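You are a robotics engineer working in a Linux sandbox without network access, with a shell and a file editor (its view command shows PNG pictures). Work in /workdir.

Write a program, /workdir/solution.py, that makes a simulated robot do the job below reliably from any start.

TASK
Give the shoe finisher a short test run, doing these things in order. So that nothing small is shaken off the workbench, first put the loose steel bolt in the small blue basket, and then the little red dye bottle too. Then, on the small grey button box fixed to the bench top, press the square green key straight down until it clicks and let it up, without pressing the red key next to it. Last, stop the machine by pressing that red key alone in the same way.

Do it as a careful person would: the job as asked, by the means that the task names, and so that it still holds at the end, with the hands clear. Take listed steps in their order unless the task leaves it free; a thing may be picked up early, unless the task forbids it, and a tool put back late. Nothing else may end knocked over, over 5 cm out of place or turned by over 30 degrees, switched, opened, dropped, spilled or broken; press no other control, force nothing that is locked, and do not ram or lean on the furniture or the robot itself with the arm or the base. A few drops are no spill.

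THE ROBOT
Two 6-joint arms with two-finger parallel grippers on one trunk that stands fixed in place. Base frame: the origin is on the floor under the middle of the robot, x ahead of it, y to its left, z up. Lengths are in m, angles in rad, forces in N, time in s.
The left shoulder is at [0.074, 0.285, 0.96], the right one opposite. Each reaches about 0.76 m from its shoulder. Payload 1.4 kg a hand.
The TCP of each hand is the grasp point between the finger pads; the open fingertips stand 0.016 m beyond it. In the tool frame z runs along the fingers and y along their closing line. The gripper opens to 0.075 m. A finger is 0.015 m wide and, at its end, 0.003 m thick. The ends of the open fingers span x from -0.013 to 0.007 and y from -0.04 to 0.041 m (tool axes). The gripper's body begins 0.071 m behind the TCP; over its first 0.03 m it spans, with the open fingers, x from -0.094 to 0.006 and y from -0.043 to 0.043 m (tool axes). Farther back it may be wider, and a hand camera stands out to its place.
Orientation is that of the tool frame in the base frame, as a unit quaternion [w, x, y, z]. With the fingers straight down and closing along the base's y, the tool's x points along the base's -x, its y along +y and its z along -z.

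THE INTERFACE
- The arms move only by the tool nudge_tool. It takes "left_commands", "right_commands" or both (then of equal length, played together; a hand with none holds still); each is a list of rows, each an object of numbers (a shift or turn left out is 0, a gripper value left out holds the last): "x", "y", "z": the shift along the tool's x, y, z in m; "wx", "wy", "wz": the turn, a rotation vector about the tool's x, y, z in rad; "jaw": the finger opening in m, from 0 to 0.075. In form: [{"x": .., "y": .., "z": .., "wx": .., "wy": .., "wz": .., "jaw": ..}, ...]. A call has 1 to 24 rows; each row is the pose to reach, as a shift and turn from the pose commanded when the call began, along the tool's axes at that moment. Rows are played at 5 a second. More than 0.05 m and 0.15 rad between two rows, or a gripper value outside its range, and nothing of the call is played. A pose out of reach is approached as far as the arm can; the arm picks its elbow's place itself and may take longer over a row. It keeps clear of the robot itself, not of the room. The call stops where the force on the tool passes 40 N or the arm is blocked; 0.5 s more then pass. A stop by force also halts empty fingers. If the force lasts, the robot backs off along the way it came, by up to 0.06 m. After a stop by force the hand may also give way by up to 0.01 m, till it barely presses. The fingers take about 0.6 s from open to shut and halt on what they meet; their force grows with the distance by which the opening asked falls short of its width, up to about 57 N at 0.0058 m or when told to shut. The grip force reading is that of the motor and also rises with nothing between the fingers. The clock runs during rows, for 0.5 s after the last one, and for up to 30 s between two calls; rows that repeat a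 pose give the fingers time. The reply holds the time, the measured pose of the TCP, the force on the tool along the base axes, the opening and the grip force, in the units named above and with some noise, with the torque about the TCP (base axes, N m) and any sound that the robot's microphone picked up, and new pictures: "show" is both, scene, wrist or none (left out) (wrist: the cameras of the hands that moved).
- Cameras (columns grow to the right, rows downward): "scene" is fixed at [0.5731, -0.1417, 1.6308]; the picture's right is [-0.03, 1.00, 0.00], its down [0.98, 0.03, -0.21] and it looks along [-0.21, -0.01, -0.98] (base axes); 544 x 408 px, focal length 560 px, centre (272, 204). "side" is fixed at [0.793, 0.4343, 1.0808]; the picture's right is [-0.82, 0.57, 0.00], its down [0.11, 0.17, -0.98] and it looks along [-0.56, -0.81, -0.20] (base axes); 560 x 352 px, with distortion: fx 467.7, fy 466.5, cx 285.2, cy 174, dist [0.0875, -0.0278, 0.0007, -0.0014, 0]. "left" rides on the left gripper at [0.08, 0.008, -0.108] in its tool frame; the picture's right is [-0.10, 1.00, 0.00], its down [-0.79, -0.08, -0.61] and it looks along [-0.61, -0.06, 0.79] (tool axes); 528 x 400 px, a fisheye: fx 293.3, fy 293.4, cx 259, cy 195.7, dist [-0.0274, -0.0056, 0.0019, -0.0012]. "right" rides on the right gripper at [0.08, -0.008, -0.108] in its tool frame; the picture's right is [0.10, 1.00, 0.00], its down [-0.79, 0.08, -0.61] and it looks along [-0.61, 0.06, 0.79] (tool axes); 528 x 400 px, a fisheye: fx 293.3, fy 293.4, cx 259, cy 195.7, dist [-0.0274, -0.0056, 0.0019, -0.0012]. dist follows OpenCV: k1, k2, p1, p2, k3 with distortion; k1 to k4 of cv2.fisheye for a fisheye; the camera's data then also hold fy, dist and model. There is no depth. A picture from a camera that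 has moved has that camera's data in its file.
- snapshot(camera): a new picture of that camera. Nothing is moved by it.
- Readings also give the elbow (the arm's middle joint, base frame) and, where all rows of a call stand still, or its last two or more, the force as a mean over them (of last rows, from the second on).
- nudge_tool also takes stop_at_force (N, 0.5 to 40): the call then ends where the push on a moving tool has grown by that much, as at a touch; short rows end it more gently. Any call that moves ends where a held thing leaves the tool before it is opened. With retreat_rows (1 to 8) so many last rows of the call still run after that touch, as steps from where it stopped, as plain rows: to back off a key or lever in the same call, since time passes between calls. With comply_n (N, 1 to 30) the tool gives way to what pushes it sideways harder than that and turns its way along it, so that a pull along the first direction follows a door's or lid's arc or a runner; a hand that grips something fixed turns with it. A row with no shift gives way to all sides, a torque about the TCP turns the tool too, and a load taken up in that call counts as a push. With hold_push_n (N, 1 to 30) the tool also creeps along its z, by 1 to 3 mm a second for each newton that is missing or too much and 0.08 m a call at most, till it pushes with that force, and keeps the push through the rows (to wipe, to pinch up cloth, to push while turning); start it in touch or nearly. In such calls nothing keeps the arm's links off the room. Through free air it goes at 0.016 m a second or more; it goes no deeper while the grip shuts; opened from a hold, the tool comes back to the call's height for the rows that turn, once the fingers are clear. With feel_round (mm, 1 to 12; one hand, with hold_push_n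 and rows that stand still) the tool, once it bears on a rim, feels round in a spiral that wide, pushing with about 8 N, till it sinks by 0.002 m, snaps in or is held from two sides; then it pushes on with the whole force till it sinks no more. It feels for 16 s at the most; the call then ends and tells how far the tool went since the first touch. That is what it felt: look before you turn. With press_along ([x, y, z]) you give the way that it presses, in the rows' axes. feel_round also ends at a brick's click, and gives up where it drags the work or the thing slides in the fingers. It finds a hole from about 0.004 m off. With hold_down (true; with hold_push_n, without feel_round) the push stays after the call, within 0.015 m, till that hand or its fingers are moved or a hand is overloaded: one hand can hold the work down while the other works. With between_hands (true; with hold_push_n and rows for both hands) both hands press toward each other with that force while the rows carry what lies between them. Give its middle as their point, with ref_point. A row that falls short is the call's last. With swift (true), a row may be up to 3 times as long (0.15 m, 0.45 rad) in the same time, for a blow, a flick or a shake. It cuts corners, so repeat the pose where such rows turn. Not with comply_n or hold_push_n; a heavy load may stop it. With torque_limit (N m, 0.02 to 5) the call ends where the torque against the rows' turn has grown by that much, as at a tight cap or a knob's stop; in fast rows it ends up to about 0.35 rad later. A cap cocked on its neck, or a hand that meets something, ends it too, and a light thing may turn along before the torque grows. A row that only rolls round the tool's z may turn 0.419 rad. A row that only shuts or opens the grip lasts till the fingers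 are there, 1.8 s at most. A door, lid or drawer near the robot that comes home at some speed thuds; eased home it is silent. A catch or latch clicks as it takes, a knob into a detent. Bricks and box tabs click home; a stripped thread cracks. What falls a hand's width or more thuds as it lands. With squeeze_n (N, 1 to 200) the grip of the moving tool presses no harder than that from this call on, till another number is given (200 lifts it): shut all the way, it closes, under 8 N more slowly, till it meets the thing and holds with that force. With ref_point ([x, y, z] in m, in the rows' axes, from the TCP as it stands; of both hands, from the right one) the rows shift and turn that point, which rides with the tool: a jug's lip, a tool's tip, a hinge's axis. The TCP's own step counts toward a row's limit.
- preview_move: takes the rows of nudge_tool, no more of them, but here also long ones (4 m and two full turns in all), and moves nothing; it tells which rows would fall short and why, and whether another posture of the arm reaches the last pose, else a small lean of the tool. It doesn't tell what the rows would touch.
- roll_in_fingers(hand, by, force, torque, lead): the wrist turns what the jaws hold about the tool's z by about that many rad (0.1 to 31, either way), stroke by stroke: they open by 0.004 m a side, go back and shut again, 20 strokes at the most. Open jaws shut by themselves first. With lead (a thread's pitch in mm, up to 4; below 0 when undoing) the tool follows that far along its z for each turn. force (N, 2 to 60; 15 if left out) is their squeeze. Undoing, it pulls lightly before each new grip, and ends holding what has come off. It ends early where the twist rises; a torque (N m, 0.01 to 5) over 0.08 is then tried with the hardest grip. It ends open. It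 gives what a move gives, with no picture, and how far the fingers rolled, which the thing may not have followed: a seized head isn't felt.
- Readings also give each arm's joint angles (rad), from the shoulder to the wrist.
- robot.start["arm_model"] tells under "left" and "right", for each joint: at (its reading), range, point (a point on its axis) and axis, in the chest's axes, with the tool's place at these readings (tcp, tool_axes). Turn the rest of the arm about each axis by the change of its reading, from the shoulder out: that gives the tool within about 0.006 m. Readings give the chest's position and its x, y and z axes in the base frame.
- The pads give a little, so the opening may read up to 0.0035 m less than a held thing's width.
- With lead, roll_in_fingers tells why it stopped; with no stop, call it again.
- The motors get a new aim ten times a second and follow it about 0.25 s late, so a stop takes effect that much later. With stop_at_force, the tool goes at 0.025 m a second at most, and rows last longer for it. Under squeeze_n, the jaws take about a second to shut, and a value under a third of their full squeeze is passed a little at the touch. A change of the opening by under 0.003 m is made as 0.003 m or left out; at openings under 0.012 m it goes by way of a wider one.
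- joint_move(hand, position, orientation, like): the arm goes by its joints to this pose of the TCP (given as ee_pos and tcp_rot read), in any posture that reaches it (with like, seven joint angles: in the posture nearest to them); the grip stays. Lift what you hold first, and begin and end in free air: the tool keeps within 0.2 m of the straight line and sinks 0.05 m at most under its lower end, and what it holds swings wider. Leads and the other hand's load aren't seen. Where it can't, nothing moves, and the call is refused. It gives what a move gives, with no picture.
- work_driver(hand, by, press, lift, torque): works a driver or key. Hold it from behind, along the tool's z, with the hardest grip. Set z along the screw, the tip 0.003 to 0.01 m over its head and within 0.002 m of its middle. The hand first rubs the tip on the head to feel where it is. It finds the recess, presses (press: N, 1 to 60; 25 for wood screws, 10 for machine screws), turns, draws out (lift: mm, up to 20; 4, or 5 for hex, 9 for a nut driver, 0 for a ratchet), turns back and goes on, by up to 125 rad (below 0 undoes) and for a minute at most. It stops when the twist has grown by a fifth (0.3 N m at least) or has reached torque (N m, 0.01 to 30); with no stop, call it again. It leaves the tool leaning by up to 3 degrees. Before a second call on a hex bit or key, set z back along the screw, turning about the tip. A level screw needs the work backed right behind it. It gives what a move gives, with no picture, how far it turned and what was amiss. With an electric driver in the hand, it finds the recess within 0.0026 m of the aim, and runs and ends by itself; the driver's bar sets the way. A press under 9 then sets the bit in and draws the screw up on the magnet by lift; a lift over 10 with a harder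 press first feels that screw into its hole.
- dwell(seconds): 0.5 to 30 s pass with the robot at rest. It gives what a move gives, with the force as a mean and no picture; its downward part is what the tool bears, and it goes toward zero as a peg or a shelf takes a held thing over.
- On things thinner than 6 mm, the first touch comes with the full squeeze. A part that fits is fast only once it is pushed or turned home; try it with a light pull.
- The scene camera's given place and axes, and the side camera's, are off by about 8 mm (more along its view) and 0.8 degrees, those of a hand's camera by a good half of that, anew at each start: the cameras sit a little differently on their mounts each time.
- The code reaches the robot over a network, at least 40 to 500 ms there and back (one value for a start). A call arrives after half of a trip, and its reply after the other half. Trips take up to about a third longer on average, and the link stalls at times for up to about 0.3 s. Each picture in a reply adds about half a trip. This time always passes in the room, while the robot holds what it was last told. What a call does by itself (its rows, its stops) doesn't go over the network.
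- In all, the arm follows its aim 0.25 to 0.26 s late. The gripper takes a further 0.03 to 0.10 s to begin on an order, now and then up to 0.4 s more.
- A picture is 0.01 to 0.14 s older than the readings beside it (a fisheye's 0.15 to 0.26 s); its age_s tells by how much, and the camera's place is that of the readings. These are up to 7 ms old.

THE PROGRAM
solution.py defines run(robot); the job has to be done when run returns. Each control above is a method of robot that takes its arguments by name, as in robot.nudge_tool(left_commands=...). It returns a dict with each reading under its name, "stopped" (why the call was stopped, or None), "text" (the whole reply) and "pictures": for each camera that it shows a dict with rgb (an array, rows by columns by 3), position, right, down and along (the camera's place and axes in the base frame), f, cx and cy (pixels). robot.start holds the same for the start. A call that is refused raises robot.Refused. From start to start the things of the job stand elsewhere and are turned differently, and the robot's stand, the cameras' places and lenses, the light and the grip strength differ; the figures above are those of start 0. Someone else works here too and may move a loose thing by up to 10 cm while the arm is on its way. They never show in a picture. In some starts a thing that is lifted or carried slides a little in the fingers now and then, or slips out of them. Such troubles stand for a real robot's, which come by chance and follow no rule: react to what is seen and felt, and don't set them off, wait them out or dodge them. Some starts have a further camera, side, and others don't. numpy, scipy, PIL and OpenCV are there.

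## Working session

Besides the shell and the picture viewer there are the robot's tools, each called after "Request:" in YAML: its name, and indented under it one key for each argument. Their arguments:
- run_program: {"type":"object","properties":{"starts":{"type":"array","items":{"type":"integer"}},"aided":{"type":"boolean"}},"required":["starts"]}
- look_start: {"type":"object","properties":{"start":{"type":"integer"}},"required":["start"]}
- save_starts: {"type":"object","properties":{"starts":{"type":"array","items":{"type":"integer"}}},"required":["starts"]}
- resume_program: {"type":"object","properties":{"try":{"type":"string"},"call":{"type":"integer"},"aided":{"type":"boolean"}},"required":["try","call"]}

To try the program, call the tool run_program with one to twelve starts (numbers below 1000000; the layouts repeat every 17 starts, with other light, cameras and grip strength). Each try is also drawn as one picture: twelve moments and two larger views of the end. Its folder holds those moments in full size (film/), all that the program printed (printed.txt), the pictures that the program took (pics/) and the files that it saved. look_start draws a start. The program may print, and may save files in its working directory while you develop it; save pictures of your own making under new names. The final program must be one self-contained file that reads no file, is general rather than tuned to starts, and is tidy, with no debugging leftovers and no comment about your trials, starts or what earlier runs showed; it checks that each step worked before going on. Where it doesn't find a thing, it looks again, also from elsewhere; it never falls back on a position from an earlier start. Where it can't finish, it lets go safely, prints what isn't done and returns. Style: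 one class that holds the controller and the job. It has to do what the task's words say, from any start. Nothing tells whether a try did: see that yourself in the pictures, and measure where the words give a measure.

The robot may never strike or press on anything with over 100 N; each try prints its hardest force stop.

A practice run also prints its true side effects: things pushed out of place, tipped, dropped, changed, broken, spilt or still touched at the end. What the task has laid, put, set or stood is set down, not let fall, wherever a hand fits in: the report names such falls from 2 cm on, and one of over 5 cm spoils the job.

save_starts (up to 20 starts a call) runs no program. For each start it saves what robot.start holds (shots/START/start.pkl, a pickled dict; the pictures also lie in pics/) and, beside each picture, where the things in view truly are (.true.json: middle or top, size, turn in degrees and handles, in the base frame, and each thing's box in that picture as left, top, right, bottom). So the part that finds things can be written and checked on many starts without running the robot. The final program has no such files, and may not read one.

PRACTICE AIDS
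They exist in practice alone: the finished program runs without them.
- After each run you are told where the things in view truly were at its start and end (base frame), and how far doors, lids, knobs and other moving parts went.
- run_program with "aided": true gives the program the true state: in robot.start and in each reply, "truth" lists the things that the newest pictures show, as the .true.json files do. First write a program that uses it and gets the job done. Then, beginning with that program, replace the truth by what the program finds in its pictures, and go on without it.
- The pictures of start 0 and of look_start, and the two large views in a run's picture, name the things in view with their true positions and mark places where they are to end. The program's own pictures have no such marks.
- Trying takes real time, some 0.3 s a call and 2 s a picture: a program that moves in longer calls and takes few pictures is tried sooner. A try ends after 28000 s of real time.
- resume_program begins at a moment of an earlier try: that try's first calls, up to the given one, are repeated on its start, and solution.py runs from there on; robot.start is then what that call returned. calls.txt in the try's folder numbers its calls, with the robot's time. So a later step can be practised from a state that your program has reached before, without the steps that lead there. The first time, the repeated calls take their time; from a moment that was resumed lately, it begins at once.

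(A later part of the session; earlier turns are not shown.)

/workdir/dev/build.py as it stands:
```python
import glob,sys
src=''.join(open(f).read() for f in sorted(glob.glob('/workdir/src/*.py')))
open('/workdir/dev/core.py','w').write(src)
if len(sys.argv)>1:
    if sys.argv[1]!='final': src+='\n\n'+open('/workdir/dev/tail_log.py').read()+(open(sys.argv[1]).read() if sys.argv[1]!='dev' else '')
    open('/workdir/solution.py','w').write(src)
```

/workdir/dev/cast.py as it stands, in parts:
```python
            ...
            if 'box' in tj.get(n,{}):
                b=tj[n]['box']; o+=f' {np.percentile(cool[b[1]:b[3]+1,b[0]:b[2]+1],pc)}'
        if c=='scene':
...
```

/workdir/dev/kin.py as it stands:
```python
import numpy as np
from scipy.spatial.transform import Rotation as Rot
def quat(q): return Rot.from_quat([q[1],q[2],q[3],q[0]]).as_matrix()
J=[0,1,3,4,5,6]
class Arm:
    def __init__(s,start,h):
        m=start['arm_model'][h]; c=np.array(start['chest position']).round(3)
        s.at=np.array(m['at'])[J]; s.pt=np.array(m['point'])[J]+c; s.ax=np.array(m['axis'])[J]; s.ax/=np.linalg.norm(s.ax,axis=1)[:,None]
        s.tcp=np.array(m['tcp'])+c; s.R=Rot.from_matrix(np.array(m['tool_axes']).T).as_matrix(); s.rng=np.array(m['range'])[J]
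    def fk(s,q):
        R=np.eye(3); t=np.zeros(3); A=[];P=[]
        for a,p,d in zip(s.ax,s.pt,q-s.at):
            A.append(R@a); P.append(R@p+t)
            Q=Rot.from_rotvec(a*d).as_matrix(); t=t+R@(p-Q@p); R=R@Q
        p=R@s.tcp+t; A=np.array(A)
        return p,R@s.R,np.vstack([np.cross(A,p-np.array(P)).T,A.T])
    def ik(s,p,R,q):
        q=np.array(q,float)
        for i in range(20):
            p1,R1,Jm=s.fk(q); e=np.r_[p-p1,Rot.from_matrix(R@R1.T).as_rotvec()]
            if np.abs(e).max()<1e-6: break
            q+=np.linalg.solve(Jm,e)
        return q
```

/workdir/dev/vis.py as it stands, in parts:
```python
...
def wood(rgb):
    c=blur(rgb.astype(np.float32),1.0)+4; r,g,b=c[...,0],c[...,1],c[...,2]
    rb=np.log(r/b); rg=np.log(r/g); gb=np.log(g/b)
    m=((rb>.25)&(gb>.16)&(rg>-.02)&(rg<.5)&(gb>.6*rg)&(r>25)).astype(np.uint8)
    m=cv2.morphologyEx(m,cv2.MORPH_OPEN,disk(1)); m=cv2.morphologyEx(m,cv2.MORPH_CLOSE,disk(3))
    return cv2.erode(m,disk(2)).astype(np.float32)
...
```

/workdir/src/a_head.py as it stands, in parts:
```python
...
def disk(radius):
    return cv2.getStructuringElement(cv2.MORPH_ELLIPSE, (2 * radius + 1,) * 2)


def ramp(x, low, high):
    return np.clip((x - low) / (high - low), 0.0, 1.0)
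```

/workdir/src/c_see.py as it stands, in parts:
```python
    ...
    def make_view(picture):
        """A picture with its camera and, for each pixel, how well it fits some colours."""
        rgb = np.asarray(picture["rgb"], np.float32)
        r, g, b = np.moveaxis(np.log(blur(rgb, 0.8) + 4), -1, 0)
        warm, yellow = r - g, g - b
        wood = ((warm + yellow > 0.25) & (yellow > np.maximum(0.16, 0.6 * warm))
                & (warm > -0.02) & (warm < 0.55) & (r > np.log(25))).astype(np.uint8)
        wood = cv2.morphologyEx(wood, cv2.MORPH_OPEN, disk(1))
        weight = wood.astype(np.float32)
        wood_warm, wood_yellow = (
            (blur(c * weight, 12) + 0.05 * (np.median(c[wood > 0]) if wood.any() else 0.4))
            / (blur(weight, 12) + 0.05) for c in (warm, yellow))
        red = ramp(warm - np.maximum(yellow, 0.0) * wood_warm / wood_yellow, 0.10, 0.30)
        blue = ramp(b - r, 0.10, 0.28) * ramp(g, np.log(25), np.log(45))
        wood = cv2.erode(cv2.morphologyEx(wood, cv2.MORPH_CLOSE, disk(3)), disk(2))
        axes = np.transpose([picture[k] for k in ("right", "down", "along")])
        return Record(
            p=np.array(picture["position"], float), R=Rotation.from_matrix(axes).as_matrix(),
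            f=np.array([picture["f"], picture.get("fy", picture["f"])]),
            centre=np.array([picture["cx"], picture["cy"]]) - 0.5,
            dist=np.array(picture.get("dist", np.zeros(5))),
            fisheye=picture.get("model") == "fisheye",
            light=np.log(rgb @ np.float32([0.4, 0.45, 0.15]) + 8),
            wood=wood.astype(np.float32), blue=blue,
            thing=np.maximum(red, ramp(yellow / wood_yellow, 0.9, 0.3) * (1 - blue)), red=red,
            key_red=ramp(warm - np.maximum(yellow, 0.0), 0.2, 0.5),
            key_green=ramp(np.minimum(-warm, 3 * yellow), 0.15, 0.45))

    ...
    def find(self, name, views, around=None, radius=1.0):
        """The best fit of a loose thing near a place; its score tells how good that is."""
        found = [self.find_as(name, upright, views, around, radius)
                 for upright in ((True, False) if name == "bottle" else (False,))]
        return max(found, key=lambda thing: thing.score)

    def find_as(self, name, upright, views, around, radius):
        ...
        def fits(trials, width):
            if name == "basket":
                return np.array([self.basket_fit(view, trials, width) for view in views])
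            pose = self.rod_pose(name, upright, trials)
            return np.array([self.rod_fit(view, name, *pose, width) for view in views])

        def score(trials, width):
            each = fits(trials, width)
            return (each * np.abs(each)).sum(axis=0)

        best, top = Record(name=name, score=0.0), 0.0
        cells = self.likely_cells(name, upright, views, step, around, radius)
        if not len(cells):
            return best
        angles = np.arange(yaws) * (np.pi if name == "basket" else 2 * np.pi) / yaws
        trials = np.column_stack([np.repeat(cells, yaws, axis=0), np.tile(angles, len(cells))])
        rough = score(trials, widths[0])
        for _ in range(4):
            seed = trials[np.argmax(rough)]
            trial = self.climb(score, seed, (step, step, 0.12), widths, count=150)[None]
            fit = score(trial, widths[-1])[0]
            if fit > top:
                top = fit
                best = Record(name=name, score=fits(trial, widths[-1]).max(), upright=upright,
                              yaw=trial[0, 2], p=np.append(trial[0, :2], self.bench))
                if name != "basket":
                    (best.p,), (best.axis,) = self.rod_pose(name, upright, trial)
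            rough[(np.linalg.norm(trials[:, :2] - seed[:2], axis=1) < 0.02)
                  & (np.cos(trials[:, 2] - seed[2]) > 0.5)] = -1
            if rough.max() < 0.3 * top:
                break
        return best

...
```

View /workdir/view/m.png

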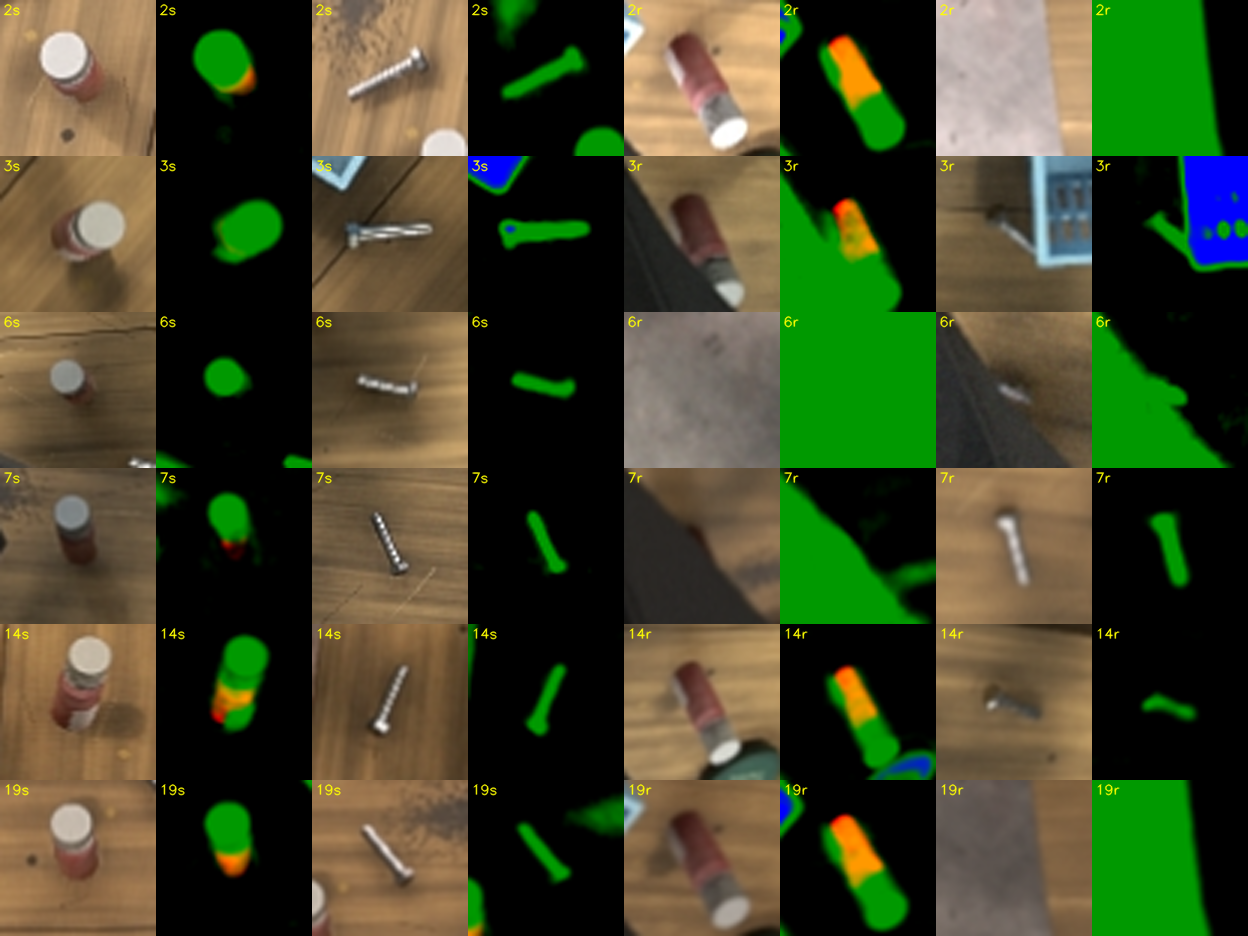

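```bash
cd /workdir && sed -i "s/b=tj\[n\]\['box'\];/b=np.clip(tj[n]['box'],0,np.tile(cool.shape[::-1],2)-1);/" dev/cast.py && python dev/cast.py 2>&1 | tail -20
```

```text
 0 | w -0.60 [0.37 0.45 0.53] [-0.04] [-0.03] | w -0.55 [0.12 0.39 0.61] [-0.01] [-0.] | w -0.53 [0.35 0.41 0.55] [-0.01] [-0.02]
 1 | w -0.45 [0.37 0.54 0.65] [0.1] [0.05] | w -0.46 [0.47 0.53 0.69] [0.07] [0.16] | w -0.46 [0.41 0.48 0.6 ] [0.05] [-0.03]
 2 | w -0.55 [0.24 0.38 0.48] [-0.05] [-0.08] | w -0.53 [-0.04  0.14  0.4 ] [-0.01] | w -0.49 [0.29 0.42 0.52]
 3 | w -0.64 [0.16 0.36 0.48] [-0.09] [0.18] | w -0.54 [0.43 0.48 0.62] [-0.01] [0.3] | w -0.62 [0.1  0.3  0.39] [-0.12]
 4 | w -0.53 [0.39 0.54 0.61] [-0.01] [-0.04] | w -0.58 [0.33 0.44 0.58] [-0.1] | w -0.52 [0.39 0.45 0.51] [0.02] [-0.04]
 5 | w -0.64 [0.32 0.35 0.47] [-0.09] [-0.06] | w -0.67 [0.19 0.31 0.46] [-0.11] [-0.09] | w -0.59 [0.25 0.32 0.47] [-0.09] [-0.08]
 6 | w -0.59 [0.26 0.37 0.46] [-0.02] [-0.06] | w -0.57 [0.23 0.34 0.46] [-0.01] | w -0.56 [0.32 0.38 0.6 ] [0.01] [-0.03]
 7 | w -0.51 [0.2  0.46 0.55] [0.05] [-0.05] | w -0.58 [0.13 0.32 0.45] [-0.06] | w -0.62 [0.04 0.3  0.44] [-0.06] [-0.1]
 8 | w -0.48 [0.58 0.65 0.73] [0.04] [0.05] | w -0.58 [-0.13 -0.1   0.37] [-0.07] [0.05] | w -0.48 [0.38 0.47 0.65] [0.05] [0.04]
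 9 | w -0.66 [0.16 0.32 0.39] [-0.12] [-0.04] | w -0.58 [0.18 0.28 0.47] | w -0.56 [-0.23 -0.07  0.35] [-0.03] [-0.04]
10 | w -0.44 [0.46 0.55 0.67] [0.06] [-0.] | w -0.44 [0.33 0.54 0.65] [0.11] [0.04] | w -0.46 [-0.46 -0.01  0.52] [0.06] [-0.]
11 | w -0.61 [0.31 0.34 0.46] [-0.05] [-0.14] | w -0.56 [0.16 0.35 0.6 ] [-0.05] [-0.11] | w -0.62 [0.26 0.33 0.47] [-0.05] [-0.08]
12 | w -0.61 [0.32 0.45 0.52] [-0.02] [-0.02] | w -0.59 [0.11 0.29 0.44] [-0.04] [-0.18] | w -0.59 [0.22 0.33 0.45] [-0.03] [-0.08]
13 | w -0.52 [0.29 0.43 0.54] [-0.03] [-0.06] | w -0.41 [0.27 0.34 0.42] [-0.58] | w -0.58 [0.06 0.36 0.5 ] [-0.07] [-0.08]
14 | w -0.70 [0.04 0.27 0.39] [-0.16] [-0.05] | w -0.56 [0.27 0.36 0.45] [-0.01] [-0.15] | w -0.63 [0.1  0.29 0.38] [-0.1] [-0.04]
15 | w -0.66 [0.22 0.37 0.55] [-0.11] [-0.06] | w -0.55 [0.35 0.45 0.62] [0.] [-0.02] | w -0.56 [-0.11  0.29  0.56] [-0.02] [-0.01]
16 | w -0.53 [0.53 0.57 0.69] [0.03] [-0.01] | w -0.39 [0.46 0.57 0.8 ] [0.11] | w -0.55 [0.29 0.39 0.56] [-0.01] [-0.04]
17 | w -0.58 [0.39 0.46 0.64] [-0.04] [-0.04] | w -0.58 [0.14 0.4  0.61] [-0.04] [-0.01] | w -0.45 [0.44 0.49 0.63] [0.11]
18 | w -0.63 [0.32 0.39 0.49] [-0.07] [-0.05] | w -0.53 [0.39 0.44 0.61] [0.01] [0.03] | w -0.58 [0.31 0.36 0.5 ] [-0.06] [-0.1]
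19 | w -0.66 [0.27 0.31 0.36] [-0.13] [-0.11] | w -0.63 [-0.14  0.2   0.35] [-0.1] | w -0.59 [0.25 0.37 0.48]
```

View /workdir/view/m.png

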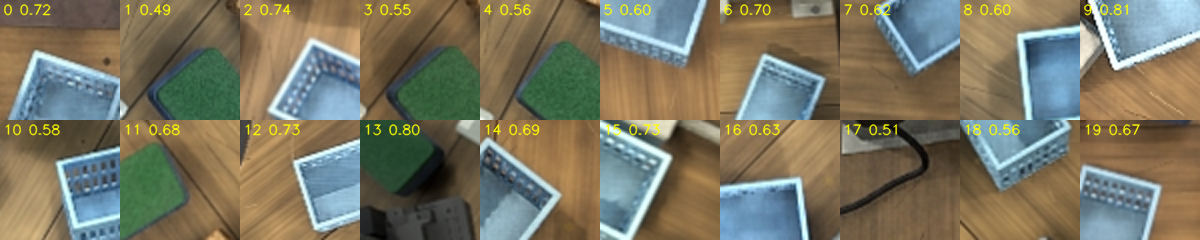

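```bash
cd /workdir && python - <<'EOF'
s=open('src/c_see.py').read()
a=s.index("        red = ramp(warm - np.max"); b=s.index("        wood = cv2.erode(")
s=s[:a]+'''        hue = warm - np.maximum(yellow, 0.0) * wood_warm / wood_yellow
        cast = np.clip(0.55 - np.median(wood_warm + wood_yellow), -0.17, 0.12)
        blue = ramp(b - r - cast, 0.12, 0.30) * ramp(g, np.log(25), np.log(45))
        glare = ramp(b, np.log(190), np.log(225)) * cv2.dilate(blue, disk(4))
        blue = np.maximum(blue, glare)
        unlike_wood = np.maximum(ramp(np.abs(hue), 0.10, 0.30), ramp(yellow / wood_yellow, 0.9, 0.3))
'''+s[b:]
s=s.replace('''            thing=np.maximum(red, ramp(yellow / wood_yellow, 0.9, 0.3) * (1 - blue)), red=red,
''','''            thing=unlike_wood * (1 - blue), red=ramp(hue, 0.10, 0.30) * (1 - blue),
''')
s=s.replace("return max(found, key=lambda thing: thing.score)","return max(found, key=lambda thing: thing.support * (1.15 if thing.upright else 1.0))")
s=s.replace("best, top = Record(name=name, score=0.0), 0.0","best = Record(name=name, upright=upright, score=0.0, support=0.0)")
s=s.replace('''            fit = score(trial, widths[-1])[0]
            if fit > top:
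                top = fit
                best = Record(name=name, score=fits(trial, widths[-1]).max(), upright=upright,
                              yaw=trial[0, 2], p=np.append(trial[0, :2], self.bench))
''','''            support = score(trial, widths[-1])[0]
            if support > best.support:
                best.support, best.score = support, fits(trial, widths[-1]).max()
                best.p, best.yaw = np.append(trial[0, :2], self.bench), trial[0, 2]
''').replace("0.3 * top","0.3 * best.support")
s=s.replace("for c in (warm, yellow))","for c in (warm, yellow))").replace("(np.median(c[wood > 0]) if wood.any() else 0.4))","(np.median(c[wood > 0]) if wood.any() else 0.28))")
open('src/c_see.py','w').write(s)
EOF
python dev/build.py && (S=1 python dev/tsee.py > /tmp/a.txt & python dev/tsee.py > /tmp/b.txt; wait; cat /tmp/a.txt; cut -c1-3,27- /tmp/b.txt)
```

```text
 0 0.749 | basket 1.00 [ 0. -3.] -0 | bolt 0.93 [-3. -2.] -1 (2nd 0.52) | bottle 0.78 [ 1. -0.] T (2nd 0.32) 0.7s
 1 0.749 | basket 0.35 [-0.  1.] -0 | bolt 0.97 [1. 1.] 0 (2nd 0.48) | bottle 0.73 [1. 1.] T (2nd 0.39) 0.7s
 2 0.740 | basket 0.99 [-2. -2.] 1 | bolt 0.98 [-2.  2.] -0 (2nd 0.62) | bottle 0.78 [-1. -1.] T (2nd 0.31) 0.6s
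 3 0.743 | basket 0.58 [-2.  1.] 0 | bolt 0.89 [-3.  0.] -5 (2nd 0.48) | bottle 0.71 [2. 3.] T (2nd 0.51) 0.7s
 4 0.745 | basket 1.00 [-1.  0.] -1 | bolt 0.92 [1. 2.] -1 (2nd 0.55) | bottle 0.79 [2. 2.] T (2nd 0.30) 0.6s
 5 0.744 | basket 0.96 [ 1. -0.] 1 | bolt 0.99 [ 2. -0.] -1 (2nd 0.55) | bottle 0.69 [3. 1.] T (2nd 0.41) 0.5s
 6 0.737 | basket 0.97 [ 0. -2.] 1 | bolt 0.94 [0. 2.] 1 (2nd 0.67) | bottle 0.66 [3. 3.] T (2nd 0.45) 0.7s
 7 0.739 | basket 0.85 [2. 1.] -1 | bolt 0.93 [3. 0.] 1 (2nd 0.66) | bottle 0.68 [4. 1.] T (2nd 0.43) 0.6s
 8 0.724 | basket 0.99 [-0.  2.] 1 | bolt 0.94 [-1.  1.] -3 (2nd 0.59) | bottle 0.77 [1. 2.] T (2nd 0.36) 0.6s
 9 0.722 | basket 0.98 [ 2. -1.] -0 | bolt 0.99 [ 0. -0.] 0 (2nd 0.51) | bottle 0.77 [1. 2.] T (2nd 0.33) 0.5s
10 0.752 | basket 0.67 [ 4. -3.] 0 | bolt 0.90 [ 1. -4.] 3 (2nd 0.62) | bottle 0.82 [-1. -3.] T (2nd 0.26) 0.7s
11 0.746 | basket 0.83 [0. 2.] -0 | bolt 0.73 [3. 2.] -2 (2nd 0.61) | bottle 0.75 [1. 2.] T (2nd 0.34) 0.6s
12 0.735 | basket 0.98 [1. 0.] -1 | bolt 0.96 [ 3. -1.] 2 (2nd 0.59) | bottle 0.79 [ 1. -0.] T (2nd 0.42) 0.6s
13 0.754 | basket 0.96 [ 0. -0.] -0 | bolt 0.88 [-1. -1.] -1 (2nd 0.66) | bottle 0.77 [2. 3.] T (2nd 0.48) 0.7s
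14 0.755 | basket 0.84 [ 2. -1.] 1 | bolt 0.97 [ 3. -6.] 2 (2nd 0.52) | bottle 0.82 [-2. -5.] T (2nd 0.28) 0.6s
15 0.752 | basket 0.84 [ 3. -1.] 0 | bolt 0.98 [ 0. -1.] 2 (2nd 0.51) | bottle 0.58 [2. 1.] T (2nd 0.42) 0.6s
16 0.724 | basket 0.92 [-0.  0.] -0 | bolt 0.90 [1. 3.] -0 (2nd 0.59) | bottle 0.68 [2. 3.] T (2nd 0.43) 0.7s
17 0.742 | basket 0.99 [ 4. -4.] 1 | bolt 0.95 [ 0. -3.] 1 (2nd 0.56) | bottle 0.73 [ 2. -4.] T (2nd 0.35) 0.7s
18 0.744 | basket 0.79 [-1. -1.] 1 | bolt 0.95 [-0. -0.] 1 (2nd 0.49) | bottle 0.79 [0. 0.] T (2nd 0.32) 0.5s
19 0.741 | basket 0.98 [-1. -1.] 1 | bolt 0.94 [-1. -0.] 1 (2nd 0.59) | bottle 0.80 [-4.  0.] T (2nd 0.49) 0.6s
 0  | basket 0.98 [ 0. -4.] -0 | bolt 0.93 [-1. -2.] -1 (2nd 0.58) | bottle 0.74 [ 1. -2.] T (2nd 0.50) 2.2s
 1  | basket 0.95 [ 1. -2.] 1 | bolt 0.96 [2. 1.] 1 (2nd 0.57) | bottle 0.83 [ 1. -0.] T (2nd 0.39) 1.9s
 2  | basket 0.97 [ 0. -1.] -1 | bolt 0.98 [-2.  2.] -0 (2nd 0.59) | bottle 0.86 [-3.  1.] T (2nd 0.58) 2.2s
 3  | basket 0.98 [-2.  1.] 0 | bolt 0.89 [-3.  0.] -6 (2nd 0.83) | bottle 0.70 [1. 2.] T (2nd 0.31) 2.1s
 4  | basket 0.99 [0. 1.] -1 | bolt 0.87 [1. 2.] -0 (2nd 0.56) | bottle 0.78 [1. 1.] T (2nd 0.47) 2.3s
 5  | basket 0.96 [1. 0.] 0 | bolt 0.98 [ 2. -0.] -1 (2nd 0.58) | bottle 0.75 [2. 1.] T (2nd 0.27) 1.9s
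 6  | basket 0.93 [ 2. -2.] -0 | bolt 0.95 [0. 1.] -1 (2nd 0.58) | bottle 0.63 [1. 1.] T (2nd 0.45) 1.8s
 7  | basket 0.91 [2. 1.] -1 | bolt 0.92 [3. 1.] 0 (2nd 0.64) | bottle 0.66 [ 3. -1.] T (2nd 0.55) 1.8s
 8  | basket 0.99 [1. 1.] 0 | bolt 0.95 [1. 1.] -2 (2nd 0.59) | bottle 0.81 [1. 1.] T (2nd 0.77) 1.9s
 9  | basket 0.98 [ 2. -1.] -0 | bolt 0.99 [ 0. -1.] 1 (2nd 0.71) | bottle 0.83 [1. 1.] T (2nd 0.70) 1.9s
10  | basket 0.93 [ 4. -2.] 1 | bolt 0.87 [ 1. -5.] 2 (2nd 0.60) | bottle 0.82 [ 0. -4.] T (2nd 0.59) 1.9s
11  | basket 0.93 [1. 2.] -0 | bolt 0.90 [5. 2.] -1 (2nd 0.60) | bottle 0.74 [2. 1.] T (2nd 0.30) 1.8s
12  | basket 0.96 [2. 0.] -0 | bolt 0.96 [ 3. -1.] 0 (2nd 0.67) | bottle 0.77 [ 2. -2.] T (2nd 0.64) 1.8s
13 0 | basket 0.96 [ 0. -0.] -0 | bolt 0.86 [-0. -1.] -0 (2nd 0.64) | bottle 0.84 [1. 1.] T (2nd 0.44) 1.4s
14  | basket 0.84 [ 2. -1.] 1 | bolt 0.98 [ 3. -6.] 2 (2nd 0.78) | bottle 0.83 [-2. -6.] T (2nd 0.81) 1.8s
15  | basket 0.84 [ 3. -1.] 0 | bolt 0.95 [ 1. -0.] 1 (2nd 0.60) | bottle 0.62 [ 1. -1.] T (2nd 0.38) 1.8s
16  | basket 0.89 [2. 1.] 0 | bolt 0.96 [1. 2.] -1 (2nd 0.64) | bottle 0.66 [2. 1.] T (2nd 0.38) 1.9s
17  | basket 0.97 [ 4. -5.] 1 | bolt 0.91 [ 2. -4.] -0 (2nd 0.54) | bottle 0.77 [ 2. -2.] T (2nd 0.72) 1.8s
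18  | basket 1.00 [-0. -2.] 0 | bolt 0.92 [1. 0.] 0 (2nd 0.56) | bottle 0.78 [1. 0.] T (2nd 0.46) 1.8s
19  | basket 0.96 [-1. -2.] -0 | bolt 0.94 [-1. -0.] 1 (2nd 0.59) | bottle 0.85 [-3.  0.] T (2nd 0.58) 2.0s
```

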